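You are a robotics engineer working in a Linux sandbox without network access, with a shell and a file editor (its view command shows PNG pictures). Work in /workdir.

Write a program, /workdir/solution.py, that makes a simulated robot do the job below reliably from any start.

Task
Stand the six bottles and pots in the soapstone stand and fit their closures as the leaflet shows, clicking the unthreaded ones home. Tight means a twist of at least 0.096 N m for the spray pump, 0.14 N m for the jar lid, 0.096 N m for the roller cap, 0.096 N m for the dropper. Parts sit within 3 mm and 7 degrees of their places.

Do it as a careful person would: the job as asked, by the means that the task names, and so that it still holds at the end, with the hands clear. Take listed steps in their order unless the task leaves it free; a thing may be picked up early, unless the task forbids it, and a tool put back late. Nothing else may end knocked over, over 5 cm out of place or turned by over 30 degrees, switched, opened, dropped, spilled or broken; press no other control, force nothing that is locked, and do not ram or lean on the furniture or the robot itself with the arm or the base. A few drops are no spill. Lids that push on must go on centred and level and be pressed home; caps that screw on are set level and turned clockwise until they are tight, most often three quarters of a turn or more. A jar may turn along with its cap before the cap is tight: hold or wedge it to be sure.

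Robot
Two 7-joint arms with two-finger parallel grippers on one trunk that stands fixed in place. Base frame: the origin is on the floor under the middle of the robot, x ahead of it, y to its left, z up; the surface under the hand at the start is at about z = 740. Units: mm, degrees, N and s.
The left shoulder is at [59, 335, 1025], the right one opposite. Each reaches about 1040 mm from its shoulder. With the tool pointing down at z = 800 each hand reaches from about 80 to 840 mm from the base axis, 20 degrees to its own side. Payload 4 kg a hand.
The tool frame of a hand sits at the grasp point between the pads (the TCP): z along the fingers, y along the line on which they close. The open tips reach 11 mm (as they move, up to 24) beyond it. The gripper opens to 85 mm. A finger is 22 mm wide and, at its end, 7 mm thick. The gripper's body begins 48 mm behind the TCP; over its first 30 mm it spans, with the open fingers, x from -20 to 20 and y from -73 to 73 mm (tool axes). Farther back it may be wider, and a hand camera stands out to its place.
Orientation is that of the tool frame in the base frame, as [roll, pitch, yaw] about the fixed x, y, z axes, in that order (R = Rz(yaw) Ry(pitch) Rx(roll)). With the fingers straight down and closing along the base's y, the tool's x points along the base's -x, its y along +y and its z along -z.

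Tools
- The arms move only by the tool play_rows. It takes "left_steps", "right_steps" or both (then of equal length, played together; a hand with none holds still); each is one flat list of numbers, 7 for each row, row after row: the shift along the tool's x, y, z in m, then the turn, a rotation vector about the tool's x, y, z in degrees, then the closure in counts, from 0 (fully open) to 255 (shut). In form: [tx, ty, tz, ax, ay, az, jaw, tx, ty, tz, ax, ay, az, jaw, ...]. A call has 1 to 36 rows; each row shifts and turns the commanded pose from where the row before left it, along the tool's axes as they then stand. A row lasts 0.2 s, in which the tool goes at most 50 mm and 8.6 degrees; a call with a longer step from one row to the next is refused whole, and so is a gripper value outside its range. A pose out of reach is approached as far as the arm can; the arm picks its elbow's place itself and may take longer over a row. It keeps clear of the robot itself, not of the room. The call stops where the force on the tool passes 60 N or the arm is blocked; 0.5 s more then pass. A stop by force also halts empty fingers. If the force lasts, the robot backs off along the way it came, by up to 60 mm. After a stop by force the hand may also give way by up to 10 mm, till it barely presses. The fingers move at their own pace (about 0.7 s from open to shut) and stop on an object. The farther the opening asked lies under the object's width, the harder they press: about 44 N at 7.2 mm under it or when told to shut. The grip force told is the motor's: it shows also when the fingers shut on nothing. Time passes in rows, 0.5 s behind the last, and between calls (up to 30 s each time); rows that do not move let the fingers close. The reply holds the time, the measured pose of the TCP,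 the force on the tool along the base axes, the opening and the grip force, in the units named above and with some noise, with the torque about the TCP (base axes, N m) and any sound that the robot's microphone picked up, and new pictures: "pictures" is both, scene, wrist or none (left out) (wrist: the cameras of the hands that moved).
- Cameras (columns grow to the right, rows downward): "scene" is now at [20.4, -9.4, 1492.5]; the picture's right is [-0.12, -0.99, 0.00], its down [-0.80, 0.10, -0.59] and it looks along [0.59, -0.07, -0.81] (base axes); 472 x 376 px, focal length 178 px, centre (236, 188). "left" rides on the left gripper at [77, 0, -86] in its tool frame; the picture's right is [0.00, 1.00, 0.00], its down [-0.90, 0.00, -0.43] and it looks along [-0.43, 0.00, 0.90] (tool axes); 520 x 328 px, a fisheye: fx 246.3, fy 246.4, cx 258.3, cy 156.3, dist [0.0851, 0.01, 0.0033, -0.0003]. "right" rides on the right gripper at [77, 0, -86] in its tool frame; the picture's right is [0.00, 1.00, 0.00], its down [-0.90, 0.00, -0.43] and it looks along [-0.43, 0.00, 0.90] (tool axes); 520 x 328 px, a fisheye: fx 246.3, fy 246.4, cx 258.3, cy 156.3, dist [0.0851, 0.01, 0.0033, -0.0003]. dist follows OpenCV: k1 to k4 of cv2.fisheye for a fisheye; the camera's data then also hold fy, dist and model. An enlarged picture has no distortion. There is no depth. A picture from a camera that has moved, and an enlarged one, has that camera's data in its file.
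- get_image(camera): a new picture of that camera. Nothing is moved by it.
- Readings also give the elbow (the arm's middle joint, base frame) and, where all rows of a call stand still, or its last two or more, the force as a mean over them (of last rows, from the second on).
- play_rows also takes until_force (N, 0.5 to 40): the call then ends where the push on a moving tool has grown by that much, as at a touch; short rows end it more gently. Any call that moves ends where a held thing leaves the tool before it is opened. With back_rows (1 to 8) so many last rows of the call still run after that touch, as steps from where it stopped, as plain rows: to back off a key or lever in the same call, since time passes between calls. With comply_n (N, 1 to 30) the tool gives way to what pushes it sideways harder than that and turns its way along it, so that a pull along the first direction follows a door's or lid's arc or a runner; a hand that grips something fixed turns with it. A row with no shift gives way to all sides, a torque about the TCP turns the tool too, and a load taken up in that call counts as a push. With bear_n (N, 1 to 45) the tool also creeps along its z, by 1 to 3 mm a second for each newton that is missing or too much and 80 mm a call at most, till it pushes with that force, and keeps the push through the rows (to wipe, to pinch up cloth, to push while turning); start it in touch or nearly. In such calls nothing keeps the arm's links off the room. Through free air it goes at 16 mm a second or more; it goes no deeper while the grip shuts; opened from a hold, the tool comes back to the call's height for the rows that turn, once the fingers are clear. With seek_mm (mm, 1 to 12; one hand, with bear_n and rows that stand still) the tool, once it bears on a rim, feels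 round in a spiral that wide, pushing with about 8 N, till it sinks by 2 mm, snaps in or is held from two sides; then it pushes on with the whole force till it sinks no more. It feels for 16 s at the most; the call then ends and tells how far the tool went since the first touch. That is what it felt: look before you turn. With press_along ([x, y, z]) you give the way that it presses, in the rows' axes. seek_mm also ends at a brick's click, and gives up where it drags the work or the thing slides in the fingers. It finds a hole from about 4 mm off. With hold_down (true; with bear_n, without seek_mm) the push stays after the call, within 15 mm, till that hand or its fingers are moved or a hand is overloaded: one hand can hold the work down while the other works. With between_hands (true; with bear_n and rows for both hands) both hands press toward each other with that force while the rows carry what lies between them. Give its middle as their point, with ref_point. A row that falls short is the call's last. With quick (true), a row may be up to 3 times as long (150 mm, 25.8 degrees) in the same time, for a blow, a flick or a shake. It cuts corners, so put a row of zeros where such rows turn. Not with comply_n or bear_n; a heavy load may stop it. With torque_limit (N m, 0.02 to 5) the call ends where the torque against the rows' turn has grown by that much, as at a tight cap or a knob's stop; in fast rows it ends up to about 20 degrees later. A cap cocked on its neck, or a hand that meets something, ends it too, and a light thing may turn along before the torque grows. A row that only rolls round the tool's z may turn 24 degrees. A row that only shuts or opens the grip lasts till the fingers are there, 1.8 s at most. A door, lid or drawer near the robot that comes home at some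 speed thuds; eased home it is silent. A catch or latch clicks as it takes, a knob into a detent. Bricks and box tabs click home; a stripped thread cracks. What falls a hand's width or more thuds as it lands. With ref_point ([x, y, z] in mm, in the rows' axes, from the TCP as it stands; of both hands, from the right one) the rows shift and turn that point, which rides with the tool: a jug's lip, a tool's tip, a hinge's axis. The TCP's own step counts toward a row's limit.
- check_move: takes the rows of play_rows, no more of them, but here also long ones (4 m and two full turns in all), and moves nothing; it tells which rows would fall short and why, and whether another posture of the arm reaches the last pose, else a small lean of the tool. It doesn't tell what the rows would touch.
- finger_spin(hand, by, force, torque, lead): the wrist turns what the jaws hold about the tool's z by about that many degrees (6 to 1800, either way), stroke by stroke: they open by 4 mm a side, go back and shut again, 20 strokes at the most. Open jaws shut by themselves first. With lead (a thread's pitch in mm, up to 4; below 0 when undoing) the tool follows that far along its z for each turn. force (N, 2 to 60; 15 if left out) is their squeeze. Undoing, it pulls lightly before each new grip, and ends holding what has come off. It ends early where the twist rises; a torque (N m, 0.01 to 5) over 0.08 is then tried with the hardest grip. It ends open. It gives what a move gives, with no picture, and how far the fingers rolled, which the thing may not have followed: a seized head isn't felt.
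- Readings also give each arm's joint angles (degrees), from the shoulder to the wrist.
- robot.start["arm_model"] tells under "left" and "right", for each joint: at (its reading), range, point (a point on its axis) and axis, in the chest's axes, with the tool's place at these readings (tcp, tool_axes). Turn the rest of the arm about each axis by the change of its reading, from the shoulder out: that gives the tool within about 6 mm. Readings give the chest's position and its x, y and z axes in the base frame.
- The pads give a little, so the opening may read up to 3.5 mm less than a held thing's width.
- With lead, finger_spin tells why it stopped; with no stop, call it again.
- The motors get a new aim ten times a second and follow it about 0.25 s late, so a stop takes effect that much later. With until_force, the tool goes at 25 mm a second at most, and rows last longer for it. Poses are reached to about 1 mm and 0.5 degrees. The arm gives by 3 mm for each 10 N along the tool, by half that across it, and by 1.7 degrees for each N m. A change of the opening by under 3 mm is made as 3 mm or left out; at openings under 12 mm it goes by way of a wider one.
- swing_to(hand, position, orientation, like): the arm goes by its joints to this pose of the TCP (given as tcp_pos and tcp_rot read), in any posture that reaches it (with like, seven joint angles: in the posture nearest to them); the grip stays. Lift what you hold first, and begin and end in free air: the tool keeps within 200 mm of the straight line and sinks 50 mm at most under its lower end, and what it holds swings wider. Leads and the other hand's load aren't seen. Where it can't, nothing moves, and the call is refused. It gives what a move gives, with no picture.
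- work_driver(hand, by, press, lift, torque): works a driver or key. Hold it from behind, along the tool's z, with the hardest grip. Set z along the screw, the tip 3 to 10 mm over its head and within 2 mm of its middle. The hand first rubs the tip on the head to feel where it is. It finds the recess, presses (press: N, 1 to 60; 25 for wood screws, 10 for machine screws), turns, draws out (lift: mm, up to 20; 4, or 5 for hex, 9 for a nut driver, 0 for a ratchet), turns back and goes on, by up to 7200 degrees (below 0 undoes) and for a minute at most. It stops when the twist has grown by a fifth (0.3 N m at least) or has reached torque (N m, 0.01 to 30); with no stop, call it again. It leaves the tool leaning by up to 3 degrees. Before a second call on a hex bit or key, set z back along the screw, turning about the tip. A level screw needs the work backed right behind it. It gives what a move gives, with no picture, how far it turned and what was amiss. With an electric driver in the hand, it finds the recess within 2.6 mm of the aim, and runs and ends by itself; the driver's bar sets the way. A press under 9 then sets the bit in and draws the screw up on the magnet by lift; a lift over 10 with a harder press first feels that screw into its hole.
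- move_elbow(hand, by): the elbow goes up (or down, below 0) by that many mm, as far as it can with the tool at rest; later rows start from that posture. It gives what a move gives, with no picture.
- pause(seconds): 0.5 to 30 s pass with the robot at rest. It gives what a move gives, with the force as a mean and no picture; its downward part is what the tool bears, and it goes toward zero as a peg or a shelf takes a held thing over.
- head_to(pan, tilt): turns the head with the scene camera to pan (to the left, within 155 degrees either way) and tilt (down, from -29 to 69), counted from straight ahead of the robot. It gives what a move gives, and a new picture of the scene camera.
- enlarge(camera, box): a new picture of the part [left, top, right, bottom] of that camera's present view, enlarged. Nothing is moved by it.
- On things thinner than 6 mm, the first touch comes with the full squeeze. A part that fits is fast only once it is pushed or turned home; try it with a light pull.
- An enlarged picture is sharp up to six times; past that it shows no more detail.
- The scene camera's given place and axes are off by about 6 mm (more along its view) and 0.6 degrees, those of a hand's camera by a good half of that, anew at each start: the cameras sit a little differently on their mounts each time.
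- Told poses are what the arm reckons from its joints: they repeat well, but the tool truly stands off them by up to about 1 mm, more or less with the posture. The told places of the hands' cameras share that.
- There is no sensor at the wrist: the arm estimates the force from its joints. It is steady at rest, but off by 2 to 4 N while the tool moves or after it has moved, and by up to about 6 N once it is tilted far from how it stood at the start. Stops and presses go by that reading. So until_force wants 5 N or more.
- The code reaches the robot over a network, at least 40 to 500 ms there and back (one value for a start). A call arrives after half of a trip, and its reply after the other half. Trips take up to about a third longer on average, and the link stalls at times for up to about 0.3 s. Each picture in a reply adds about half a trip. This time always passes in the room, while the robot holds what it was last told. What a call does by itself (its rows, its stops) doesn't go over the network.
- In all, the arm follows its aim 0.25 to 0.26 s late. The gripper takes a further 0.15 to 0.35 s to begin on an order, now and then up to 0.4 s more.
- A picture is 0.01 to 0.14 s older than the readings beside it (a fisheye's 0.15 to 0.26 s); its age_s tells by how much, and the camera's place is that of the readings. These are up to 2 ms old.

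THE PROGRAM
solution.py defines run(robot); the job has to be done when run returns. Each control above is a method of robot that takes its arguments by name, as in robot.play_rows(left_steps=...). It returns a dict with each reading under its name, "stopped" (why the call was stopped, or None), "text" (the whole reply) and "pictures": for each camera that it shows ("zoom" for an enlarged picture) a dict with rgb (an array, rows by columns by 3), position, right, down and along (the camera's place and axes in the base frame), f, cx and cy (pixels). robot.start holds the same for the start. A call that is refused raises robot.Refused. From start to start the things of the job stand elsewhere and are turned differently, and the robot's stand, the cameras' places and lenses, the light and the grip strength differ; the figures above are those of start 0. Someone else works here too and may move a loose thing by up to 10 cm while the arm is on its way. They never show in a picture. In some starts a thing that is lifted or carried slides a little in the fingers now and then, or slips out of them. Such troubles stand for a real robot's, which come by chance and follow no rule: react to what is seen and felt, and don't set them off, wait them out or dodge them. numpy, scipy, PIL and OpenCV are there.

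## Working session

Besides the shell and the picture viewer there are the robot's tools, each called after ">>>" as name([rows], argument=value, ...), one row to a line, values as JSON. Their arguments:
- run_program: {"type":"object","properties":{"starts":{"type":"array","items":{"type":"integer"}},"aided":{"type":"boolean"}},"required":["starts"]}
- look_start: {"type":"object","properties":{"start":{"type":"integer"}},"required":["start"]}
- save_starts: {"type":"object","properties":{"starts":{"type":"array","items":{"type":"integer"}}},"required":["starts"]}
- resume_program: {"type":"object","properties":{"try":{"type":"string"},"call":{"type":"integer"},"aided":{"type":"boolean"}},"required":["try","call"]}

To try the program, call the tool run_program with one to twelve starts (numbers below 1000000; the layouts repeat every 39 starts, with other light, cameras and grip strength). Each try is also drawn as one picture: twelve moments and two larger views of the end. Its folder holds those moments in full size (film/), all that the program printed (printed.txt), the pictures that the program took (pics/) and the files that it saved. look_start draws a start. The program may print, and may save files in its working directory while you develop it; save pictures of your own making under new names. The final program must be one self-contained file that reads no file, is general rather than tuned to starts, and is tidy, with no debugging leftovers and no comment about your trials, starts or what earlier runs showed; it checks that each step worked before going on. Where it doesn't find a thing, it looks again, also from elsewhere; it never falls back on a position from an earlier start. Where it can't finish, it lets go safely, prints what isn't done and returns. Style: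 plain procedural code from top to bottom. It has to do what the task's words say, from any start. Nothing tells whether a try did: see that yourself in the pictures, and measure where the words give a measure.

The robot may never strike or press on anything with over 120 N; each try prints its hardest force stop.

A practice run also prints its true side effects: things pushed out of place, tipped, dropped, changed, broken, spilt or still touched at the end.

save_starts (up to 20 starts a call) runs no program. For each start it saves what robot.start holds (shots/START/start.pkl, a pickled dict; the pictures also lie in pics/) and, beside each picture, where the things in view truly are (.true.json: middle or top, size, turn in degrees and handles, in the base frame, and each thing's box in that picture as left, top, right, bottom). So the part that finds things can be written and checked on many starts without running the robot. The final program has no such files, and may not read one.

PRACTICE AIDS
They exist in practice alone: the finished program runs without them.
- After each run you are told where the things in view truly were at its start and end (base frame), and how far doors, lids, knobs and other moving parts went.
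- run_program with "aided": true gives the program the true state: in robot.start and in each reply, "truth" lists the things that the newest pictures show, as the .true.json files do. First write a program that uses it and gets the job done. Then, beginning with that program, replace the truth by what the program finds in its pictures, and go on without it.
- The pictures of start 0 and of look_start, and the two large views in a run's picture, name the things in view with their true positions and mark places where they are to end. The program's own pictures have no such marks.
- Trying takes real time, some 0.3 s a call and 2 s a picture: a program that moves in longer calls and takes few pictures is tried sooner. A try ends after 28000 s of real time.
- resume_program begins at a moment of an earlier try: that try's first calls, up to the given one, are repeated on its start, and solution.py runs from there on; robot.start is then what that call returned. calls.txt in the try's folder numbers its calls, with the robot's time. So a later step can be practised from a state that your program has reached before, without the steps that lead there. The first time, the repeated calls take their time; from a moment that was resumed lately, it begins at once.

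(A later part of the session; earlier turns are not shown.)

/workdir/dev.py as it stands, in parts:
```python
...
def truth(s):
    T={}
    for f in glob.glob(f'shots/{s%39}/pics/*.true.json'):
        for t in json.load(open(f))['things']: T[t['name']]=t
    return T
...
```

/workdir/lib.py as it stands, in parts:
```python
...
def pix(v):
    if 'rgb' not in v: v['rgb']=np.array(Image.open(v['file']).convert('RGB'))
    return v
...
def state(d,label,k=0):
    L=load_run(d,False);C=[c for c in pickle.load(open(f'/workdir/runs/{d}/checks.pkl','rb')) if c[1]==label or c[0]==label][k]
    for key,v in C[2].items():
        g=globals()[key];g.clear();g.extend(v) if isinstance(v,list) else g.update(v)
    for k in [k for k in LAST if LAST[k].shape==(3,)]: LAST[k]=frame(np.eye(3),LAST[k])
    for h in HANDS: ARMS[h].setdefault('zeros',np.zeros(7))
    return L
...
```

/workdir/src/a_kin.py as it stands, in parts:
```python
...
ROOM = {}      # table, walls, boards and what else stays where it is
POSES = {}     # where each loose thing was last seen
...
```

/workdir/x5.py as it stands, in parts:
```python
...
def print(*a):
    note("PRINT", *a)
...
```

```bash
cd /workdir && cat src/k_job.py; sed -n 1,62p src/i_plan.py
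```

```text
def home(name):
    """Where a part belongs."""
    if name in POCKETS:
        return POSES["stand"] @ frame(np.eye(3), [*POCKETS[name], -STAND["depth"]])
    return POSES[SEATS[name][0]] @ frame(np.eye(3), UP * SEATS[name][1])


def base_of(name):
    return name if name in POCKETS else base_of(SEATS[name][0])


def entry(name):
    """How high over its place a part is clear of what it goes into or over."""
    if name in POCKETS:
        return STAND["depth"]
    tops = [placed(POSES[part], UP * PARTS[part]["height"])[2] for part in DONE if base_of(part) == base_of(name)]
    return max(tops) - home(name)[2, 3]


def misfit(name):
    """How far a part is beside its place and over it, and how much it leans."""
    offset = bounds(name, POSES[name])[0] - bounds(name, home(name))[0]
    return np.linalg.norm(offset[:2]), offset[2], angle_between(POSES[name][:3, 2], UP)


def is_on_seat(name):
    """Whether a part sits squarely in its pocket or on its neck, home or not; one that is right down can't be beside it."""
    if name not in POSES:
        return False
    aside, above, tilt = misfit(name)
    if name in FAST:
        return aside < 8 and above < 12 and tilt < 20
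    facing = name not in LABELLED or POSES[name][:3, 1] @ home(name)[:3, 1] > 0.9
    return aside < (6 if above < 2 else 3.5) and -4 < above < (3 if name in POCKETS else 10) and tilt < 8 and facing


def plan_fitting(name):
    """The move that takes a part straight to its place, or None."""
    if name not in SLEEVED and angle_between(POSES[name][:3, 2], UP) > 20:
        return None
    goals = home(name)[None] if name in LABELLED else spun(home(name), 4 if name in POCKETS else 24)
    return plan_move(name, goals, 65 if name in POINTED else 95 if name in SLEEVED else 32, entry(name) + 20)


def plan_detour(name):
    """A move that leaves a part where it can be taken on from: to its place, or else to be stood up; or None."""
    here = POSES[name]
    for lying in (False, True):
        for plan in parkings(name, lying):
            POSES[name] = shifted(plan["rest"], -0.7 * UP)
            onward = next(parkings(name, False), None) if lying and name not in SLEEVED else plan_fitting(name)
            POSES[name] = here
            if onward:
                return plan
    return None


def make_room(name):
    """Put a loose neighbour that is in the way somewhere else, or else shift the part itself; False if neither can be done."""
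    skin, ease = placed(POSES[name], PARTS[name]["skin"]), grip_ease(name, POSES[name])
    gaps = {part: prism_distance(skin, np.array(part_prisms(part, POSES[part]))).min()
            for part in GRIPS if part in POSES and part not in DONE and part != name}
    for part in sorted(gaps, key=gaps.get):
        if gaps[part] < 70 and grip_ease(name, POSES[name], [part]) > 2 * ease + 0.3:
            locate(part)
            plan = next(itertools.chain(parkings(part, False), parkings(part, True)), None)
            if plan:
                note("plan", name, "moves " + part)
                park(part, plan)
                locate(part)
                return True
    plan = plan_shift(name)
    if plan:
        note("plan", name, f"nudge {plan['hand'][0]} {plan['push'].round()} lean {lean_of(plan['pose']):.0f} size {plan['size']:.0f}")
        (drag if plan["size"] else nudge)(name, plan)
        check_table(plan["pose"][:3, 3])
    return plan is not None


def fetch(name):
    """Get a part into a hand and over its place, putting it down on the way to grip it anew if need be."""
    for _ in range(6):
        locate(name)
        if is_on_seat(name):
            raise Setback(f"the {name} turns out to be in its place")
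        plan = plan_fitting(name)
        detour = None if plan else plan_detour(name)
        note("plan", name, plan and describe(plan), detour and describe(detour))
        if plan:
            take(name, plan, entry(name) + 20)
            return plan["hand"]
        if detour:
            park(name, detour)
        elif not make_room(name):
            break
    raise Setback(f"there is no way to grip the {name}")


def look_at_seat(hand, name):
    """From over its place, see how a part sits in the hand and where its place is."""
    if name in POCKETS:
        host, loose = "stand", (2, 2, 0.2, 0.02, 0.02, 0.3)
        view = check_hold(hand, corners(shifted(home(name), UP * STAND["depth"]), (60, 60)))
    else:
        host, loose = SEATS[name][0], (1, 1, 0.2, 0.2, 0.2, 0.5)
        view = check_hold(hand, ball(*bounds(host, POSES[host])))
    seen = fit(host, POSES[host], [view], (3, 2, 1.2), loose)
    note("seat", name, support(host, seen, [view]), seen[:3, 3] - POSES[host][:3, 3], turn_between(POSES[host], seen))
    POSES[host] = seen


def aim(hand, height):
    """The tool pose that has the part in the hand some height over its place, turned as little as can be."""
    name, held = HELD[hand]
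    now, goal = tool(hand) @ held, home(name)
    if PARTS[name]["square"]:
        goal = max(spun(goal, 4), key=lambda option: option[:3, 0] @ now[:3, 0])
    else:
        goal = goal @ frame(turn(UP * turn_between(goal, now)[2]), [0, 0, 0])
    return shifted(goal @ inverse(held), UP * height)


def height_left(hand):
    name, held = HELD[hand]
    return float((tool(hand) @ held)[2, 3] - home(name)[2, 3])


def log_state(tag, hand):
    off = (tool(hand) @ HELD[hand][1])[:3, 3] - home(HELD[hand][0])[:3, 3] if hand in HELD else tool(hand)[:3, 3]
    note(tag, off, np.array(NOW[hand + "_wrist_force"]), width(hand), LINK["clicked"])


def lower(hand, name):
    """Let the part in the hand down into its pocket or onto its neck until it bears; a plug feels round for its hole.

    A threaded closure that is on its neck at all is left there, since it might take the bottle along if lifted."""
    enough = 4.5 if name in POINTED else 5.5 if name in POCKETS else 8.5
    threaded = name in SEATS and SEATS[name][2] > 0
    for force in (7, 11, 15):
        look_at_seat(hand, name)
        if height_left(hand) > entry(name) + 3 or force > 7:
            feel(hand, aim(hand, min(entry(name) + 5, height_left(hand))), 14, 5)
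        if height_left(hand) > 32 and feel(hand, aim(hand, 24), force, 3) < 1.5:
            look_at_seat(hand, name)
        feel(hand, aim(hand, -5), force, 1.5)
        log_state("down", hand)
        if enough < height_left(hand) < (22 if threaded else 10 if name in POINTED else 0):
            seek = {} if threaded else {"seek_mm": 5}
            play(hand, [np.zeros(6)] * 2, bear_n=force + 2, press_along=(-tool(hand)[2, :3]).tolist(), **seek)
            note("  seek", extra_text())
            log_state("sought", hand)
        if height_left(hand) < (12 if threaded and force == 15 else enough):
            return
        glide(hand, shifted(tool(hand), UP * 7), 5)
    raise Setback(f"the {name} does not go in")


def press(hand, name, depth, more=0.0):
    """Push a part straight down, harder step by step until it clicks or has sunk by some depth, and ease off again.

    The arm gives sideways under the load; the rows make up for that as it grows and wanes. A slanted hand pushes
    only lightly. Where the hardest push is not enough, the hand is sent down by some more."""
    start, at_ease, axes = tool(hand), force_on(hand), tool(hand)[:3, :3]
    forces, last, made_up = [9, 15, 22, 30, 38, 45, 45] if lean_of(start) < 35 else [9, 15], 9, np.zeros(3)
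    while forces:
        force = forces.pop(0)
        if force == 22 and JAWS[hand] > 0:
            set_jaws(hand, 0)
        aside = ((start - tool(hand))[:3, 3] + 0.15 * (force_on(hand) - at_ease)) * [1, 1, 0]
        aside += (made_up + aside) * (force - last) / max(last, 15)
        play(hand, [[*aside @ axes / 3, 0, 0, 0]] * 3, bear_n=force, press_along=(-axes[2]).tolist())
        note("  press", force, tool(hand)[:3, 3] - start[:3, 3], force_on(hand), LINK["clicked"])
        if more and force == last == 45 and not LINK["clicked"]:
            play(hand, [[*-axes[2] * more / 2, 0, 0, 0]] * 2 + [np.zeros(6)] * 2)
        sunk = start[2, 3] - tool(hand)[2, 3]
        if sunk > depth + 6:
            play(hand, [[*axes[2] * (sunk + 0.3 * force) / 6, 0, 0, 0]] * 6)
            raise Setback(f"the {hand} hand has slid off what it pressed")
        if force >= last and (not forces or LINK["clicked"] or sunk > depth):
            forces = [eased for eased in (31, 21, 12, 5) if eased < force - 3]
        last, made_up = force, made_up + aside
    if LINK["clicked"]:
        FAST.append(name)


def follow_stack(bottle, views):
    """Note how a bottle has shifted in its pocket, with all that is on it."""
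    shift = (fit(bottle, POSES[bottle], views, (4, 3, 2, 1.2), (2, 2, 0.1, 0.1, 0.1, 1)) - POSES[bottle])[:3, 3] * [1, 1, 0]
    note("  stack", shift)
    for part in DONE:
        if base_of(part) == bottle:
            POSES[part] = shifted(POSES[part], shift)


def look_seated(name):
    """See how a part sits at its place; it is forgotten if it isn't there."""
    centre, radius = bounds(name, shifted(home(name), 3 * UP))
    views = close_views(nearer_hand(centre), centre, radius + 10, 3, [name, "stand"])
    if name in SEATS:
        follow_stack(base_of(name), views)
    square = level(frame(POSES[name][:3, :3], home(name)[:3, 3]))
    mouth = frame(np.eye(3), square[:3, 3] + UP * entry(name))
    cocked = [shifted(mouth @ frame(turn(turn(UP * side)[:, 0] * tilt), [0, 0, 0]) @ inverse(mouth) @ square, UP * tilt / 3.5)
              for side in range(0, 360, 45) for tilt in (14, 28)]
    best = (-1.0, None)
    for guesses_of_pose in ([POSES[name], square, shifted(square, 5 * UP), shifted(square, 10 * UP)], cocked):
        if best[0] < 2 * plausible(name):
            poses = [fit(name, pose, views, (4, 3, 2, 1.2), (3, 3, 4, 3, 3, 3)) for pose in guesses_of_pose]
            best = max([best] + [(merit(name, pose, views) - 0.003 * angle_between(pose[:3, 2], UP), pose) for pose in poses],
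                       key=lambda pair: pair[0])
    score, POSES[name] = best
    note("seated", name, score, misfit(name), turn_between(home(name), POSES[name])[2] if name in POCKETS else "")
    if score < (0.2 if name in FAST else 0.8) * plausible(name):
        forget(name)
        raise Setback(f"the {name} is not in its place")
    if name in LABELLED:
        POSES[name] = turned_to_label(name, POSES[name], views)


def set_in(name):
    """Bring a part to its place and leave it there, pressed home if it goes without turning."""
    hand = fetch(name)
    LINK["clicked"] = False
    lower(hand, name)
    checkpoint("down " + name)
    if name in SEATS and not SEATS[name][2]:
        press(hand, name, max(height_left(hand), 0) + 3.5)
        log_state("pressed", hand)
    let_go(hand)
    look_seated(name)


def plan_upright(name, height, opening, widest):
    """Hand, pose and posture for the fingers to stand on a part's axis, and how far they can turn clockwise from there."""
    point = np.array([*bounds(name, POSES[name])[0][:2], height])
    yaws, options = np.arange(360, 0, -10), []
    for hand, lean in itertools.product(HANDS, (0, 2, 4, 6, 9)):
        tilt = turn(lean * unit(np.cross(UP, ARMS[hand]["point"][1] - point)))
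        poses = np.array([backed(frame(tilt @ hand_down(yaw), point), tip_reach(opening)) for yaw in yaws])
        prisms = obstacles(skip=[part for part in [*DONE, name] if base_of(part) == base_of(name)])
        gaps = np.min([nearest(backed(poses, back), hand_points(opening + 12), prisms, 14).min(axis=1)
                       for back in (-7, 20, BACK)], axis=0)
        joints, cost = best_postures(hand, poses, angles(hand), obstacles(hand))
        for k, steps in itertools.product(np.nonzero(np.isfinite(cost))[0], range(min(2, widest // 10), widest // 10 + 1)):
            gap = np.take(gaps, range(k, k + steps + 1 + (steps > 0)), mode="wrap").min()
            if gap > 3 and joints[k, 6] + 10 * steps < ARMS[hand]["range"][6, 1] - 35:
                options.append((cost[k] + 1.2 * lean - gap / 3 + 25 / (steps + 1), hand, poses[k], joints[k], 10 * steps))
    for _, hand, pose, near, stroke in sorted(options, key=lambda option: option[0])[:60]:
        stops = way_in(hand, pose, near, [backed(pose, BACK)])
        if stops and free_way(hand, (tool(hand), angles(hand)), stops[0], hand_clusters(opening + 12), obstacles(hand)):
            note("upright", name, hand, lean_of(pose), stroke, stops[0][1].round())
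            return hand, pose, stops[0][1], stroke
    raise Setback(f"no hand gets over the {name}")


def push_home(name):
    """Press a part home with the shut fingers on its top; a pointed one is gripped instead every other time."""
    PUSHED.append(name)
    LINK["clicked"] = False
    low, high = GRIPS[name][0]
    size = 2 * PARTS[name]["radius"] if name in POINTED and PUSHED.count(name) % 2 else 0
    level = max(low + 1, high - 10) if size else PARTS[name]["height"]
    hand, pose, posture, _ = plan_upright(name, POSES[name][2, 3] + level, size, 0)
    engage(hand)
    set_jaws(hand, size and size + 12)
    travel(hand, backed(pose, BACK), posture)
    if size:
        reach_round(hand, name, pose)
        squeeze(hand, size)
    if size or feel(hand, backed(pose, -8), 6, 2) > 1.5:
        press(hand, name, 6, 2.5 * (PUSHED.count(name) > 1))
    set_jaws(hand, size and size + 12)
    glide(hand, backed(pose, BACK), 15)


def screw(name):
    """Turn a closure that sits on its neck until it is tight."""
    size, pitch = 2 * PARTS[name]["radius"], 4 if PARTS[name]["radius"] > 20 else 3
    low, high = GRIPS[name][0]
    start = POSES[name][2, 3]
    hand, pose, posture, stroke = plan_upright(name, start + max(low + 4.5, high - 16), size, 120)
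    engage(hand)
    set_jaws(hand, size + 12)
    travel(hand, backed(pose, BACK), posture)
    reach_round(hand, name, pose)
    turned = stops = 0
    while stops < 2 and turned < 1500:
        reply = call("finger_spin", hand=hand, by=stroke, lead=pitch, force=15, torque=1.8 * SEATS[name][2])
        turned += reply["fingers rolled"]
        stops = stops + 1 if reply["stopped"] else 0
        note("  spin", reply["fingers rolled"], reply["strokes"], (inverse(pose) @ tool(hand))[:3, 3], (reply["stopped"] or "")[:140])
        sunk = np.clip(turned / 360 * pitch, 0, max(start - home(name)[2, 3], 0))
        back = shifted(pose, -UP * sunk)
        play(hand, rows_between(tool(hand), back, 10, 8))
    note("screwed", name, turned, stops)
    if stops:
        FAST.append(name)
        squeeze(hand, size)
        play(hand, [[0, 0, 0, 0, 0, -2]] * 2)
        set_jaws(hand, size + 12)
    glide(hand, backed(tool(hand), BACK), 15)
    if not stops:
        raise Setback(f"the {name} does not get tight")


def install(name):
    """Bring a part home from wherever it is, and see that it is."""
    if is_on_seat(name):
        look_seated(name)
    if not is_on_seat(name):
        set_in(name)
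        if not is_on_seat(name):
            raise Setback(f"the {name} does not sit right")
    threaded = name in SEATS and SEATS[name][2] > 0
    if threaded or name in SEATS and name not in FAST:
        (screw if threaded else push_home)(name)
        look_seated(name)
    if not is_on_seat(name) or misfit(name)[1] > 2.8 and (threaded or name not in FAST):
        raise Setback(f"the {name} is not home")
    POSES[name] = level(frame(POSES[name][:3, :3], [*bounds(name, POSES[name])[0][:2], home(name)[2, 3]]))
    DONE.append(name)


def is_due(name):
    """Whether a part is still to be fitted, with all that goes under it in place."""
    stack = [part for part in [*POCKETS, *SEATS] if base_of(part) == base_of(name)]
    return name not in DONE and all(part in DONE for part in stack[:stack.index(name)])


def attempt(step, *arguments):
    """Try a step; after a setback, free the hands. True if it worked."""
    try:
        step(*arguments)
        return True
    except Setback as setback:
        print(f"Setback: {setback}.")
    try:
        recover()
    except Setback as setback:
        print(f"Setback: {setback}.")
    return False


def run(robot):
    begin(robot)
    if any(attempt(look_over, pan) for pan in (0, -12, 12)):
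        for name in [*POCKETS, *SEATS] * 2:
            for _ in range(5):
                if is_due(name) and not attempt(install, name):
                    attempt(check_stand)
                    if name in POSES and not is_on_seat(name):
                        attempt(check_table, POSES[name][:3, 3])
    for hand in HANDS:
        attempt(rest, hand)
    undone = [name for name in [*POCKETS, *SEATS] if name not in DONE]
    print(f"Not done: {', '.join(undone)}." if undone else "All parts are in place.")


def roll_of(name, pose):
    """45 degrees for a square part that lies on one of its corners, else 0."""
    return 45 if PARTS[name]["square"] and np.abs(pose[2, :2]).min() > 0.42 else 0


def grip_table(name, roll, pinching=False):
    """Tool poses in a part's frame that grip it soundly, or also just pinch an end, with its width there and a cost for each.

    A square part is gripped by its flats, or by its corners if it is rolled onto one."""
    shape, rolled = PARTS[name], frame(turn(UP * roll), [0, 0, 0])
    if (roll, pinching) not in shape:
        table = []
        for rank, (low, high) in enumerate(GRIPS[name]):
            axis = np.linspace(low, high, 40)[:, None] * UP
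            size = 2 * np.interp(axis[:, 2] * 0.999 + 0.001 * high, *shape["rings"][:, :2].T).max()
            flat = np.interp((low + high) / 2, shape["rings"][:, 0], shape["rings"][:, 1] - shape["rings"][:, 2])
            size, flat = (size + 0.75 * flat, 0) if roll else (size, flat)
            depths = sorted({4.3 - 0.6 * flat, 4.3, 5.5, 8, 11, 15})
            tip, hand = tip_reach(size), np.array([prism(*box) for box in gripper_boxes(size + 1)])
            for tilt in (0, 180, *[side * tilt for tilt in (10, 20, 30, 40, 50, 60, 75, 90, 105, 118, 132, 150) for side in (1, -1)]):
                rotation = turn([0, tilt, 0]) @ np.diag([1.0, -1, -1])
                ends = np.array([[11, 0, tip], [-11, 0, tip]]) @ rotation.T
                span = (low - 11 * (tilt % 180 > 0), high - 4) if abs(tilt) <= 90 else (low + 4, high + 11)
                levels = [*np.linspace(*span, int(np.clip((span[1] - span[0]) / 2, 2, 10)))]
                levels += [span[1] - more if abs(tilt) <= 90 else span[0] + more for more in (1, 2, 3.5, 5) if pinching]
                for level, beyond in itertools.product(levels, depths if tilt % 180 else (11,)):
                    side, short = -1 if tilt >= 0 else 1, max(0, 4.3 - beyond)
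                    foot = ends[:, 2].min() if abs(tilt) <= 90 else ends[:, 2].max()
                    pose = frame(rotation, [side * (beyond - (side * ends[:, 0]).max()), 0, level - foot])
                    x, _, z = placed(inverse(pose), axis - [side * short, 0, 0]).T
                    margin = np.minimum(np.minimum(11 - np.abs(x), tip - z), z - tip + 36)
                    hold = np.clip(margin / 2.5, 0, 1).mean() * (high - low)
                    if hold < min(2 if pinching else 4, 0.4 * (high - low)):
                        continue
                    gaps = prism_distance(placed(inverse(rolled @ pose), shape["skin"]), hand).min(axis=1)
                    if gaps[:6].min() > 0 and gaps[6:].min() > 1.5:
                        lever = np.linalg.norm(axis[margin > 0].mean(axis=0) - shape["middle"])
                        cost = 4 * max(0, 1 - hold / 16) + max(0, 7 - margin.max()) / 3 + lever / 40 + short / 2 + 1.5 * rank
                        table.append((rolled @ pose, size, cost))
        spins = [frame(turn(UP * spin), [0, 0, 0]) for spin in (range(0, 360, 90) if shape["square"] else [0])]
        table = [(spin @ pose, size, cost) for pose, size, cost in table for spin in spins]
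        shape[roll, pinching] = [np.array(column) for column in zip(*table)]
    return shape[roll, pinching]


def spun(pose, count):
    """A pose turned about its own axis in equal steps, beginning with its y axis level."""
    first = np.degrees(np.arctan2(pose[2, 1], pose[2, 0])) if count > 4 and abs(pose[2, 2]) < 0.99 else 0
    return np.array([pose @ frame(turn(UP * (first + 360 * k / count)), [0, 0, 0]) for k in range(count)])


def backed(pose, distance):
    return pose @ frame(np.eye(3), [0, 0, -distance])


def lean_of(poses):
    return np.degrees(np.arccos(np.clip(-poses[..., 2, 2], -1, 1)))


def room_costs(poses, sizes, skip, most_lean, play_room, slack=0.0):
```

```bash
cd /workdir && grep -n "rose" runs/030_start155/notes.txt | cut -c1-200 | head -50; for r in 028_start79 029_start116 030_start40; do echo == $r; grep -n "rose" runs/$r/notes.txt | cut -c1-200 | head -14; done
```

```text
31:248 390s v86 CHECKPOINT begin rose water bottle
32:264 414s v90 inspect rose water bottle 0.49 <[836.6 174.2 761.5] t90.4> (0.49 0.49)
33:264 414s v90 plan rose water bottle None None
34:264 414s v90 plan rose water bottle nudge l [ 0. 60.  0.] lean 29 size 43
35:273 445s v91 last look rose water bottle 0.50 [-0.34 -0.53  0.02] [ 0.17  0.38 -0.05]
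37:277 454s v91 SETBACK rose water bottle the jaws closed to 2 mm on 43 mm
41:342 532s v118 review drops rose water bottle
42:342 532s v118 CHECKPOINT begin rose water bottle
43:354 552s v122 inspect rose water bottle 0.46 <[916.4 179.  758.3] t86.7> (-0.44 0.46)
44:354 552s v122 plan rose water bottle None None
45:354 552s v122 plan rose water bottle nudge l [19. -6.  0.] lean 33 size 0
46:361 595s v122 nudged rose water bottle [19.02 -6.18  0.  ] [20.91 -6.    1.3 ]
48:424 650s v150 inspect rose water bottle 0.48 <[925.1 173.7 760.6] t89.8> (0.47 0.48)
49:424 650s v150 plan rose water bottle None None
50:424 650s v150 plan rose water bottle nudge l [ -6. -19.   0.] lean 33 size 0
51:431 692s v150 nudged rose water bottle [ -6.18 -19.02   0.  ] [ -6.75 -19.37   0.24]
53:499 768s v178 inspect rose water bottle 0.44 <[918.7 157.  761.7] t89.8> (0.43 0.44)
54:499 768s v178 plan rose water bottle None None
55:499 768s v178 SETBACK rose water bottle there is no way to grip the rose water bottle
56:499 768s v178 PRINT Setback: there is no way to grip the rose water bottle.
59:558 824s v205 CHECKPOINT begin rose water bottle
60:571 842s v209 inspect rose water bottle 0.49 <[918.9 157.  761.4] t89.9> (0.49 0.49)
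61:571 842s v209 plan rose water bottle None None
62:571 842s v209 SETBACK rose water bottle there is no way to grip the rose water bottle
63:571 842s v209 PRINT Setback: there is no way to grip the rose water bottle.
190:1183 1737s v402   spin 2.00 2 [-0.39 -0.    6.1 ] the twist at the wrist rose to the torque asked for
191:1185 1749s v402   spin 3.00 2 [-0.07 -0.16  6.1 ] the twist at the wrist rose to the torque asked for
251:1336 2017s v428   spin 88.00 3 [0.22 0.13 5.2 ] the twist at the wrist rose to the torque asked for
252:1338 2032s v428   spin 3.00 2 [-0.11 -0.29  4.89] the twist at the wrist rose to the torque asked for
324:1534 2308s v468 PRINT Not done: rose water bottle, spray pump, spray nozzle, spray cap, roller cap.
== 028_start79
1:0 403s v0 CHECKPOINT begin rose water bottle
2:13 421s v4 inspect rose water bottle -0.19 <[ 473.9 -761.3  789.3] t121.0> (-0.39 -0.19)
3:29 445s v9 hunt rose water bottle None None (<[ 501.9 -692.1  756.2] t88.0>)
4:41 475s v13 inspect rose water bottle -0.13 <[ 511.5 -671.3  805.7] t135.6> (-0.22 -0.13)
5:138 578s v59 hunt rose water bottle 35 <[778.5 141.8 759.1] t87.7> ()
6:151 603s v63 inspect rose water bottle 0.52 <[778.4 141.8 759.5] t87.9> (0.52 0.52)
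7:151 603s v63 plan rose water bottle None None
8:151 603s v63 plan rose water bottle nudge l [ 0. 60.  0.] lean 17 size 36
9:159 654s v64 last look rose water bottle 0.45 [-0.12  0.49 -0.01] [-0.02  0.13 -0.09]
11:161 658s v64 grip rose water bottle 36.00 36.00 42.60 (-1.00 -0.60 0.50)
13:228 740s v92 inspect rose water bottle 0.63 <[779.  200.9 759.4] t90.1> (0.63 0.63)
14:228 740s v92 plan rose water bottle None l c2.6 w36 pl13 pick15 put15 tipz36
15:234 755s v93 last look rose water bottle 0.52 [ 0.11  0.05 -0.04] [-0.03 -0.04  0.  ]
17:236 760s v93 grip rose water bottle 36.00 36.00 20.80 (1.70 -1.00 3.00)
== 029_start116
1:0 441s v0 CHECKPOINT begin rose water bottle
2:14 459s v4 inspect rose water bottle 0.49 <[835.6 174.5 763.8] t91.1> (0.49 0.49)
3:14 459s v4 plan rose water bottle None None
4:14 459s v4 plan rose water bottle nudge l [ 0. 60.  0.] lean 28 size 43
5:21 504s v5 last look rose water bottle 0.52 [ 1.23 -0.58  0.35] [-0.17 -0.03 -0.07]
7:23 509s v5 grip rose water bottle 43.02 44.50 48.60 (-0.60 0.60 1.50)
9:76 569s v29 review drops rose water bottle
10:88 588s v33 inspect rose water bottle 0.61 <[834.  225.6 759.4] t90.0> (0.61 0.61)
11:88 588s v33 plan rose water bottle None l c3.1 w36 pl13 pick15 put15 tipz28
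12:92 601s v34 last look rose water bottle 0.56 [-0.23  0.01 -0.06] [-0.09 -0.03 -0.  ]
14:94 606s v34 grip rose water bottle 36.00 36.00 24.10 (-0.40 1.10 2.80)
15:97 608s v35 hold rose water bottle 0.50 0.50 [ 0.39 -0.16 -0.33] [ 0.01  0.16 -0.07] 36.00
16:103 622s v36 hold rose water bottle 0.51 0.51 [0.98 0.31 0.12] [-0.09 -0.25  0.32] 36.00
18:119 641s v40 inspect rose water bottle 0.59 <[451.6 141.4 759.5] t90.1> (0.59 0.59)
== 030_start40
31:241 440s v86 CHECKPOINT begin rose water bottle
32:254 461s v90 inspect rose water bottle 0.52 <[777.3 142.8 759.1] t88.0> (0.52 0.52)
33:254 461s v90 plan rose water bottle None None
34:254 461s v90 plan rose water bottle nudge l [ 0. 60.  0.] lean 17 size 36
35:263 510s v91 last look rose water bottle 0.44 [-0.3  -0.01 -0.22] [0.01 0.14 0.01]
37:265 515s v91 grip rose water bottle 36.00 36.00 41.20 (-1.20 -0.60 0.20)
55:332 618s v118 CHECKPOINT begin rose water bottle
56:346 646s v122 inspect rose water bottle 0.59 <[776.7 202.2 758.5] t90.0> (0.59 0.59)
57:346 646s v122 plan rose water bottle None l c4.2 w36 pl13 pick15 put15 tipz36
58:352 664s v123 last look rose water bottle 0.55 [ 0.11 -0.11 -0.06] [-0.02 -0.03  0.  ]
60:354 670s v123 grip rose water bottle 36.00 36.00 19.80 (-1.50 -0.10 1.70)
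61:357 673s v124 hold rose water bottle 0.44 0.44 [ 0.1   0.37 -0.03] [-0.06 -0.4   0.25] 36.00
63:370 707s v125 hold rose water bottle 0.36 0.36 [0.73 0.05 0.2 ] [-0.02  0.14  0.07] 36.00
65:386 729s v129 inspect rose water bottle 0.58 <[420.4  48.4 758.9] t90.1> (0.58 0.58)
```

```bash
cd /workdir && cat dbg.py | head -40; cat > t115.py <<'E'
exec(open('lib.py').read());n='rose water bottle';d='030_start155'
L=state(d,'begin rose water bottle')
V=L['views']
ims=[cv2.resize(pix(V[k])['rgb'],(400,400)) for k in (86,87,88,89,90,118,119,120)]
Image.fromarray(np.vstack([np.hstack(ims[:4]),np.hstack(ims[4:])])).save('/tmp/a.png')
print(POSES[n]); print(ROOM['leaflet']); print(truth(38)[n])
E
python t115.py; sed -n 60,91p src/e_room.py
```

```text
import pickle as _pickle, time as _time, copy as _copy
np.set_printoptions(precision=2, suppress=True, linewidth=170)
DBG = {"n": 0, "views": [], "tag": "", "t0": _time.time()}
_call, _make_view = call, make_view
def call(control, **arguments):
    reply = _call(control, **arguments)
    DBG["n"] += 1
    h = arguments.get("hand") or ("left" if "left_steps" in arguments else "right" if "right_steps" in arguments else None)
    if h:
        extra = " / ".join(l for l in reply["text"].splitlines() if l.split(":")[0].strip() not in LINK["robot"].start and "joints allow" not in l and "mean force" not in l)
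        opts = {k: v for k, v in arguments.items() if k in ("bear_n", "until_force", "by")}
        open("trace.txt", "a").write(f"{DBG['n']} {NOW['time_s']:.1f} {control[:4]} {h[0]} {opts or ''} {tool(h)[:3,3].round(1)} F{force_on(h)} w{width(h):.1f}/{JAWS[h]:.0f} g{NOW[h+'_finger_force']} J{angles(h).round()} {("LIKE" + str(np.round(arguments["like"]))) if "like" in arguments and np.abs(angles(h) - arguments["like"]).max() > 6 else ""} {extra[:260]}\n")
    if "truth" in reply: DBG.setdefault("truth", {}).update({t["name"]: t for t in reply["truth"]} if isinstance(reply["truth"], list) else {})
    for l in reply["text"].splitlines():
        if l.startswith("heard"): note("  ", l)
    return reply
def make_view(picture, hand=None):
    view = _make_view(picture, hand)
    view["n"] = DBG["n"]
    DBG["views"].append(dict({k: v for k, v in view.items() if k != "rgb"}, tag=DBG["tag"], poses=dict(POSES), done=list(DONE), time=NOW["time_s"],
                             joints=angles(hand) if hand else None))
    return view
def dump():
    _pickle.dump({"views": DBG["views"], "ROOM": ROOM, "POSES": POSES, "CAMERAS": CAMERAS, "ARMS": ARMS, "NOW": {k: v for k, v in NOW.items() if k != "pictures"}, "extra": DBG.get("extra")}, open("log.pkl", "wb"))
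_Setback_init = Setback.__init__
def _init(self, *a):
    _Setback_init(self, *a)
    open("setbacks.txt", "a").write(f"{DBG['n']} {NOW.get('time_s')} {a}\n")
Setback.__init__ = _init

def _fmt(x):
    if isinstance(x, (float, np.floating)): return f"{x:.2f}"
    if isinstance(x, np.ndarray) and x.shape == (4, 4): return f"<{x[:3,3].round(1)} t{angle_between(x[:3,2],UP):.1f}>"
    if isinstance(x, (list, tuple)): return "(" + " ".join(_fmt(y) for y in x) + ")"
    return str(x)
def note(*a):
    open("notes.txt", "a").write(f"{DBG['n']} {NOW['time_s']:.0f}s v{len(DBG['views'])} " + " ".join(_fmt(x) for x in a) + "\n")
def extra_text():
[[  0.23   0.19   0.95 835.7 ]
 [  0.73   0.61  -0.3  174.54]
 [ -0.64   0.77  -0.   761.54]
 [  0.     0.     0.     1.  ]]
[[  1.    -0.     0.   834.77]
 [  0.     1.     0.   -61.55]
 [ -0.    -0.     1.   740.02]
 [  0.     0.     0.     1.  ]]
{'name': 'rose water bottle', 'centre': [878.0, 160.0, 761.0], 'size': [36.0, 36.0, 86.0], 'yaw': 73.0, 'tilt': 91, 'foot_top_z': [736.0, 787.0], 'box': [238, 260, 257, 289]}
    foot = np.percentile(depth[cut], 55)
    span = y[0, blobs((cut & (depth < foot + 40))[None], 0)[0][0]]
    note_leaflet(frame(np.eye(3), [foot, span.mean(), top]), 20)
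    bare = (~wood & (shade[..., 0] < wood_tint[0] - 0.1) & (x < back - 60)).astype(np.float32)
    size = 2 * np.array(BOARD["half"]) // step
    within, around = (ndimage.uniform_filter(bare, size + extra) for extra in (-2, 6))
    fit = (2.2 * within - 1.2 * around) * ((places > ROOM["low"] + 130) & (places < ROOM["high"] - 130)).all(axis=2)
    for number in range(2):
        middle = places[np.unravel_index(fit.argmax(), fit.shape)]
        fit[(np.abs(places - middle) < 2 * np.array(BOARD["half"]) + 60).all(axis=2)] = 0
        note_board(number, frame(np.eye(3), [*middle, top + BOARD["high"]]))


def spot_stand(views):
    """The stand's rough pose, by the pattern of its dark pockets."""
    step, height = 3, ROOM["top"] + STAND["high"]
    picture, places = table_picture(views, height, step)
    grey = picture[..., 1:].mean(axis=2).astype(np.float32)
    grid = np.stack(np.meshgrid(*[np.arange(-48, 49) * step] * 2, indexing="ij"), axis=-1)
    on_table = ((places > ROOM["low"] + 60) & (places < ROOM["high"] - 60)).all(axis=2)[48:-48, 48:-48]
    best = (-1, None)
    for yaw in range(0, 360, 6):
        local = grid @ turn([0, 0, yaw])[:2, :2]
        pattern = np.ones(grid.shape[:2], np.float32)
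        for name, place in POCKETS.items():
            pattern[np.abs(local - place).max(axis=2) < PARTS[name]["radius"]] = 0
        mask = (np.abs(local) < STAND["half"]).all(axis=2).astype(np.float32)
        scores = np.nan_to_num(cv2.matchTemplate(grey, pattern, cv2.TM_CCOEFF_NORMED, mask=mask), posinf=0) * on_table
        row, column = np.unravel_index(scores.argmax(), scores.shape)
        if scores.max() > best[0]:
            best = (scores.max(), frame(turn([0, 0, yaw]), [*places[row + 48, column + 48], height]))
    return best
```

View /tmp/a.png

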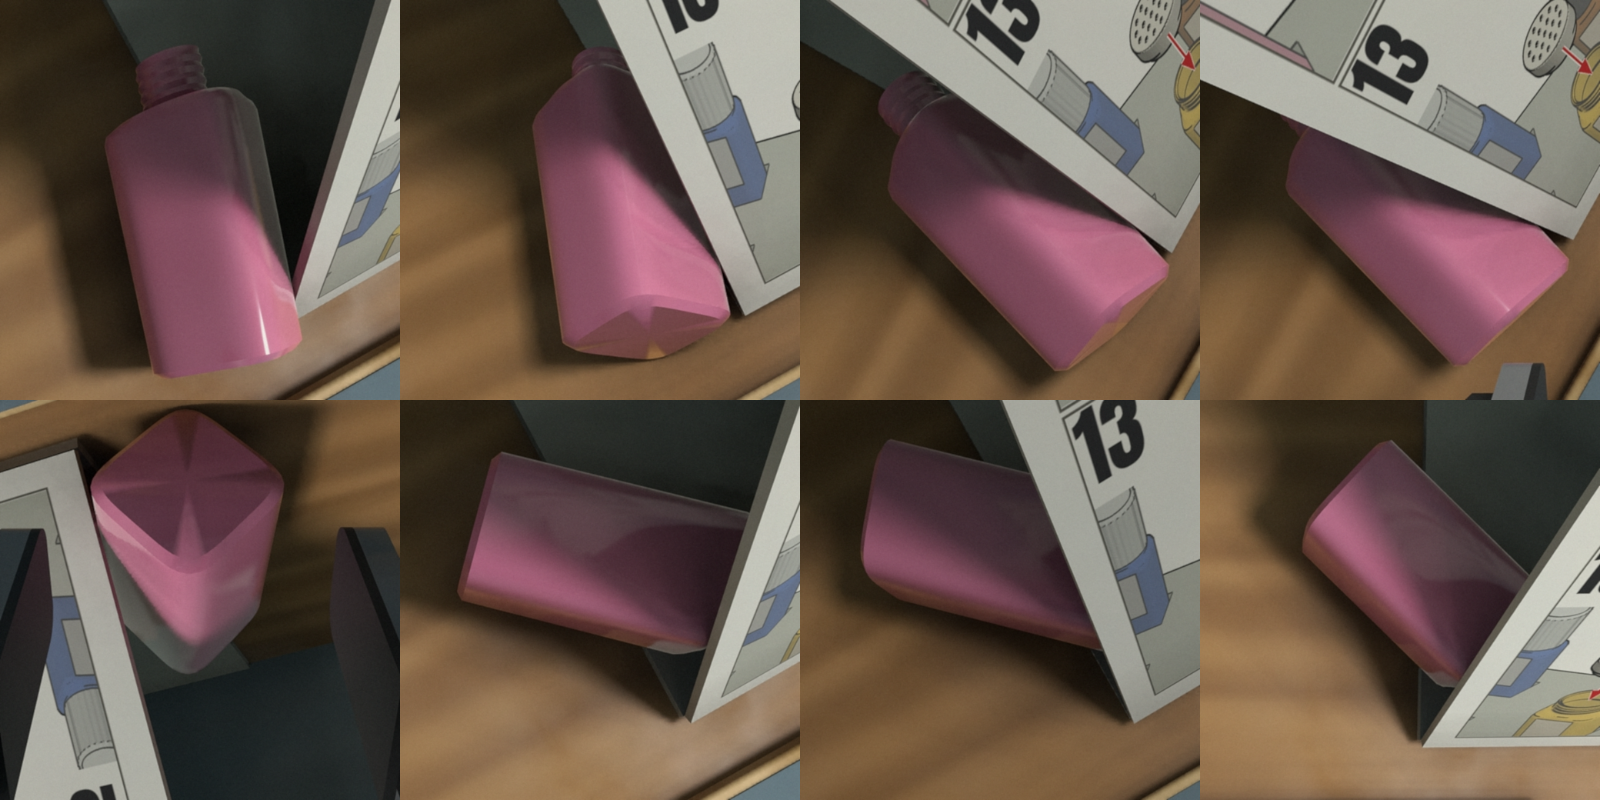

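```bash
cd /workdir && cat src/c_motion.py; sed -n 37,44p runs/030_start40/notes.txt | cut -c1-200; awk '$1>=264 && $1<=272' runs/030_start40/trace.txt | cut -c1-200;  awk '$1>=264 && $1<=272' runs/030_start40/setbacks.txt | cut -c1-200 | head -5
```

```text
def call(control, **arguments):
    try:
        reply = getattr(LINK["robot"], control)(**arguments)
    except LINK["robot"].Refused as refusal:
        raise Setback(f"{control} was refused: {refusal}")
    NOW.update(reply)
    if any(line.startswith("heard") and ("snap" in line or "click" in line) for line in reply["text"].splitlines()):
        LINK["clicked"] = True
    return reply


def tool(hand):
    told = frame(Rotation.from_euler("xyz", NOW[hand + "_tcp_rot"], degrees=True).as_matrix(), NOW[hand + "_tcp_pos"])
    return trued(hand, angles(hand)) @ told


def angles(hand):
    return np.array(NOW[hand + "_joint angles"], float)


def width(hand):
    return float(np.clip(NOW[hand + "_gripper_width"], 0, 85))


def force_on(hand):
    return np.array(NOW[hand + "_wrist_force"], float)


def other(hand):
    return HANDS[hand == "left"]


def note_berth(hand):
    """Note where an arm stands, with a wide berth round it for the other arm to keep away from."""
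    points = forward(hand, angles(hand)[None])[0][0]
    corners = [*points[[1, 3, 5]], tool(hand)[:3, 3]]
    rows = ROOM["berths"][hand] = []
    for start, end, radius in zip(corners[:-1], corners[1:], (85, 85, 125)):
        axes = Rotation.align_vectors([end - start], [UP])[0].as_matrix()
        rows.append(prism(frame(axes, start), radius, radius, -60, np.linalg.norm(end - start) + 45, radius))


def obstacles(hand=None, skip=()):
    """All that is in the way, with the other arm at its rest if a hand is named."""
    rows = [row for name, row in ROOM["fixtures"].items() if name not in skip] + (ROOM["berths"][other(hand)] if hand else [])
    for name, pose in POSES.items():
        if name not in skip:
            rows += part_prisms(name, pose)
    return np.array(rows)


def towel_rounds():
    return np.array([ROOM["fixtures"][name] for name in TOWEL["rounds"] if name in ROOM["fixtures"]]).reshape(-1, 16)


def part_clusters(name, pose):
    skin = PARTS[name]["skin"]
    thirds = np.array_split(skin[np.argsort(skin[:, 2], kind="stable")], 3)
    return placed(pose, [third[np.linspace(0, len(third) - 1, 152).astype(int)] for third in thirds])


def hand_clusters(opening, held=None):
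    """Clusters of points on a hand and on what it holds, in the tool frame."""
    return np.concatenate([hand_points(opening), part_clusters(*held)]) if held else hand_points(opening)


def carried(hand):
    return hand_clusters(width(hand), HELD.get(hand))


def arm_gaps(hand, joints, prisms):
    balls = arm_balls(hand, joints)
    prisms = prisms[prisms[:, 12:15].max(axis=1) > 25]
    gaps = prism_distance(balls.reshape(-1, 3), prisms).min(axis=0).reshape(len(joints), -1)
    return gaps.min(axis=1) - 50


def path_gaps(hand, joints, clusters, prisms, slack=0.0):
    """How far the hand with its load, and the arm with some slack, keep from the prisms in each posture."""
    gaps = nearest(tool_poses(hand, joints), clusters, prisms).min(axis=1)
    return np.minimum(gaps, arm_gaps(hand, joints, prisms) - 8 + slack)


def best_postures(hand, poses, near, prisms):
    """For each tool pose the handiest joint angles and a cost, which is infinite out of reach."""
    poses = np.asarray(poses)
    best, cost = np.zeros((len(poses), 7)), np.full(len(poses), np.inf)
    for swivel in (0, 22, -22, 45, -45, 70, -70):
        todo = np.nonzero(cost > abs(swivel) / 30)[0]
        for joints, room in zip(*postures(hand, poses[todo], swivel)) if len(todo) else ():
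            gap = np.full(len(todo), -1.0)
            if (room > 6).any():
                gap[room > 6] = arm_gaps(hand, joints[room > 6], prisms)
            price = (abs(swivel) / 30 + np.abs(joints - near).max(axis=1) / 120 + np.maximum(0, 20 - room) / 7
                     + np.maximum(0, 45 - gap) / 12 + np.maximum(0, 20 - np.abs(joints[:, 5])) / 12
                     + np.maximum(0, 32 - joints[:, 3]) / 6)
            better = (gap > 20) & (joints[:, 3] > 18) & (price < cost[todo])
            best[todo[better]], cost[todo[better]] = joints[better], price[better]
    return best, cost


def between(start, end, step=10.0, angle=4.0):
    """Poses along the straight way from start to end, both included."""
    twist, shift = turn_between(start, end), end[:3, 3] - start[:3, 3]
    count = int(max(1, np.ceil(np.linalg.norm(shift) / step), np.ceil(np.linalg.norm(twist) / angle)))
    return np.array([frame(start[:3, :3] @ turn(twist * share), start[:3, 3] + shift * share)
                     for share in np.linspace(0, 1, count + 1)])


def follow(hand, joints, start, end):
    """The joint angles that rows from start to end will pass through, or None where the arm can't follow."""
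    path = [np.asarray(joints, float)]
    least = min(2, joint_room(hand, path[0]) - 1.5)
    poses = between(start, end, 12, 5)
    fastest = 4.5 + np.linalg.norm(turn_between(poses[0], poses[1]))
    for pose in poses[1:]:
        joints, miss = solve_joints(hand, pose[None], path[-1][None], 6)
        if miss[0] > 1 or joint_room(hand, joints[0]) < least or joints[0, 3] < min(12, path[0][3] - 1) \
                or abs(joints[0, 4] - path[-1][4]) > fastest:
            return None
        path.append(joints[0])


def play(hand, rows, **options):
    """Play rows of shift (mm) and turn (degrees); returns the last reply."""
    counts = int(round(np.clip(255 * (1 - JAWS[hand] / 85), 0, 255)))
    for at in range(0, len(rows), 36):
        steps = [float(x) for row in rows[at:at + 36] for x in (*np.divide(row[:3], 1000), *row[3:], counts)]
        reply = call("play_rows", **{hand + "_steps": steps}, **options)
        if reply["stopped"]:
            break
    return reply


def rows_between(start, end, step, angle):
    poses = between(start, end, step, angle)
    return [[*(inverse(a) @ b)[:3, 3], *turn_between(a, b)] for a, b in zip(poses[:-1], poses[1:])]


def check_arrival(hand, goal, reply):
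    if reply["stopped"] or np.linalg.norm(tool(hand)[:3, 3] - goal[:3, 3]) > 4 or \
            np.linalg.norm(turn_between(tool(hand), goal)) > 3:
        raise Setback(f"the {hand} hand did not get there: {reply['stopped']}")


def glide(hand, goal, step=40.0, angle=8.0):
    """Go straight to a pose; an arm that starts under strain needs a second go."""
    reply = play(hand, rows_between(tool(hand), goal, step, angle))
    if not reply["stopped"] and np.linalg.norm(tool(hand)[:3, 3] - goal[:3, 3]) > 2:
        reply = play(hand, rows_between(tool(hand), goal, min(step, 10), angle))
    check_arrival(hand, goal, reply)


def feel(hand, goal, force, step=4.0):
    """Go straight toward a goal until something is touched; returns how far short of it the hand is left, at ease."""
    way = unit((goal - tool(hand))[:3, 3])
    stopped = play(hand, rows_between(tool(hand), goal, step, 2), until_force=force)["stopped"]
    short = float(way @ (goal - tool(hand))[:3, 3])
    if not stopped and short > 1.5:
        play(hand, [[*-way @ tool(hand)[:3, :3] * short / 2, 0, 0, 0]] * 2)
    return short


def set_jaws(hand, opening):
    JAWS[hand] = opening
    return play(hand, [np.zeros(6)])


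def swing(hand, joints, goal):
    """Go by the joints, in pieces so short that the robot takes them and the arm keeps to the way that was checked."""
    start, done = angles(hand), 0.0
    longest = [36] * 6 + [75] if hand in HELD else [70] * 6 + [360]
    piece = 1 / (int((np.abs(joints - start) / longest).max()) + 1)
    while done < 0.999:
        like = start + (done + piece) * (joints - start)
        pose = goal if done + piece > 0.999 else tool_poses(hand, like[None])[0]
        told = inverse(trued(hand, like)) @ pose
        try:
            reply = call("swing_to", hand=hand, position=told[:3, 3].tolist(), like=like.tolist(),
                         orientation=Rotation.from_matrix(told[:3, :3]).as_euler("xyz", True).tolist())
        except Setback:
            note("REFUSED", angles(hand), like, list(HELD))
            if piece * np.abs(joints - start).max() < 6:
                raise
            piece /= 2
            continue
        check_arrival(hand, pose, reply)
        done += piece


def joint_line(hand, start, end):
    coarse = tool_poses(hand, np.linspace(start, end, 9))[:, :3, 3]
    length = np.linalg.norm(np.diff(coarse, axis=0), axis=1).sum() + 2.5 * np.abs(end - start).max()
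    return np.linspace(start, end, int(length / 12) + 2)


def route(hand, start, goal, clusters, prisms):
    """Legs (pose, joint angles or None for a straight line) from one (pose, joint angles) to another, or None.

    A part in the hand may slide, so it gets more room where there is more."""
    def gap(path):
        return -1.0 if path is None else path_gaps(hand, path, clusters, prisms, slack).min()

    def climb(pose, joints, height, margin):
        for slant in ([0, 0, 1], [0, 0.6, 1], [0, -0.6, 1], [-0.6, 0, 1], [-0.5, 0.5, 1], [-0.5, -0.5, 1]):
            top = shifted(pose, np.multiply(slant, max(0, height - pose[2, 3])))
            path = follow(hand, joints, pose, top)
            if path is not None and gap(path) >= min(margin, 12):
                return top, path[-1]
        return None

    slack, ample = max(0, 23 - arm_gaps(hand, start[1][None], prisms)[0]), 28 if hand in HELD else 12
    margins = [gap(joints[None]) - 1.5 for _, joints in (start, goal)]
    straight = follow(hand, start[1], start[0], goal[0]) if np.abs(goal[1] - start[1]).max() < 60 else None
    direct = straight is not None and np.abs(straight[-1] - goal[1]).max() < 14
    if direct and gap(straight) > max(min(*margins, ample), 5):
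        return [(goal[0], None)]
    legs = [(goal[0], None)] if direct and gap(straight) > 12 else None
    for rise in (0, 50, 110, 180, 260):
        tops = [climb(*end, min(start[0][2, 3], goal[0][2, 3]) + rise, margin) for end, margin in zip((start, goal), margins)]
        if not all(tops):
            break
        room = gap(joint_line(hand, tops[0][1], tops[1][1]))
        if room > (ample if legs else 12):
            legs = [(tops[0][0], None), tops[1], (goal[0], None)]
        if room > ample:
            break
    return legs


def free_way(hand, start, goal, clusters, prisms):
    """A route that leads clear of everything, by way of a stop high up if need be; or None."""
    legs = route(hand, start, goal, clusters, prisms)
    side = 1 if hand == "left" else -1
    for pose in [frame(hand_down(yaw), [420, side * y, 1080]) for y in (130, 260) for yaw in (0, 90, -90)]:
        if legs is None:
            stop = pose, postures(hand, pose[None], 0)[0][0, 0]
            last = route(hand, stop, goal, clusters, prisms)
            first = last and route(hand, start, stop, clusters, prisms)
            legs = first and first + last
    return legs


def travel(hand, goal, posture=None):
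    """Bring the hand to a pose in free air without touching anything."""
    prisms = obstacles(hand)
    if posture is None:
        posture, cost = (row[0] for row in best_postures(hand, [goal], angles(hand), prisms))
        if not np.isfinite(cost):
            raise Setback(f"the {hand} hand can't reach {goal[:3, 3].round()}")
    legs = free_way(hand, (tool(hand), angles(hand)), (goal, posture), carried(hand), prisms)
    if legs is None:
        raise Setback(f"the {hand} hand has no free way to {goal[:3, 3].round()}")
    for pose, joints in legs:
        if joints is not None:
            swing(hand, joints, pose)
        elif hand in HELD and pose[2, 3] < min(tool(hand)[2, 3] - 5, ROOM["top"] + 200):
            if feel(hand, pose, 16, 5) > 12:
                raise Setback(f"the {HELD[hand][0]} met something on its way")
        elif np.linalg.norm(pose[:3, 3] - tool(hand)[:3, 3]) > 2 or np.linalg.norm(turn_between(pose, tool(hand))) > 1:
            glide(hand, pose)


def rest(hand):
    """Take an arm out of the way, to its own side."""
    goal = frame(hand_down(0, -10), REST[hand])
    if np.linalg.norm(tool(hand)[:3, 3] - goal[:3, 3]) > 20:
        travel(hand, goal)
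        note_berth(hand)


def engage(hand):
    """Make room for a hand to work."""
    rest(other(hand))
265 515s v91 grip rose water bottle 36.00 36.00 41.20 (-1.20 -0.60 0.20)
268 522s v91 board (0.00 0.00) (0.00 0.00) [0. 0. 0.] [0. 0. 0.]
268 522s v91 ERROR .py", line 1657, in review
    return search([name for name in PARTS if name not in POSES], views)
  File "solution.py", line 1375, in search
    found, spots = [], colour_spots([name for name in names if name not in POSES], views)
                       ~~~~~~~~~~~~^^^^^^^^^^^^^^^^^^^^^^^^^^^^^^^^^^^^^^^^^^^^^^^^^^^^^^
  File "solution.py", line 1331, in colour_spots
264 514.0 play l {'until_force': 9} [767.9 147.  775.7] F[-1.7  0.2 -0.5] w41.6/41 g0.0 J[ 22.  62.  24.  59. 144. -48.  25.]  
265 515.4 play l  [767.9 146.9 776. ] F[-1.2 -0.6  0.2] w36.0/0 g41.2 J[ 22.  63.  24.  58. 144. -49.  24.]  
266 519.5 play l {'until_force': 10} [767.9 207.8 776. ] F[-1.2 -0.5  1.1] w36.0/0 g40.8 J[ 17.  61.  23.  62. 143. -48.  31.]  
267 520.9 play l  [767.8 207.8 775.9] F[-1.3 -0.5  1.1] w45.1/45 g0.1 J[ 17.  61.  23.  62. 144. -48.  31.]  
268 522.5 play l  [755.6 214.9 819.6] F[-2.1  0.4  0.6] w45.1/45 g0.1 J[ 17.  56.  24.  64. 144. -51.  32.]  
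269 528.1 play l {'until_force': 15} [756.5 214.5 879.8] F[-2.   0.6  0.2] w45.1/45 g0.1 J[ 17.  52.  25.  60. 148. -58.  28.]  
270 530.9 play l  [ 757.   213.6 1060.1] F[-0.6  0.7  1.7] w45.1/45 g0.0 J[ 15.  48.  29.  34. 149. -86.  18.]  
271 535.5 swin l  [ 874.    57.  1341.3] F[-1.7 -1.2  3.2] w45.1/45 g0.0 J[ 19.  37.  18.  51. 100. -29.   2.]  
272 539.4 swin l  [ 822.   206.5 1296.4] F[-1.1  0.5  3.1] w45.1/45 g0.1 J[ 24.  25.   9.  68.  51.  26. -14.]  
268 522.5 ('the left hand has no free way to [363. -72. 977.]',)
268 522.5 ('the left hand has no free way to [432. -72. 978.]',)
268 522.5 ('the left hand has no free way to [572. -72. 978.]',)
268 522.5 ('the left hand has no free way to [692. -72. 978.]',)
268 522.5 ('the left hand has no free way to [692. 123. 978.]',)
```

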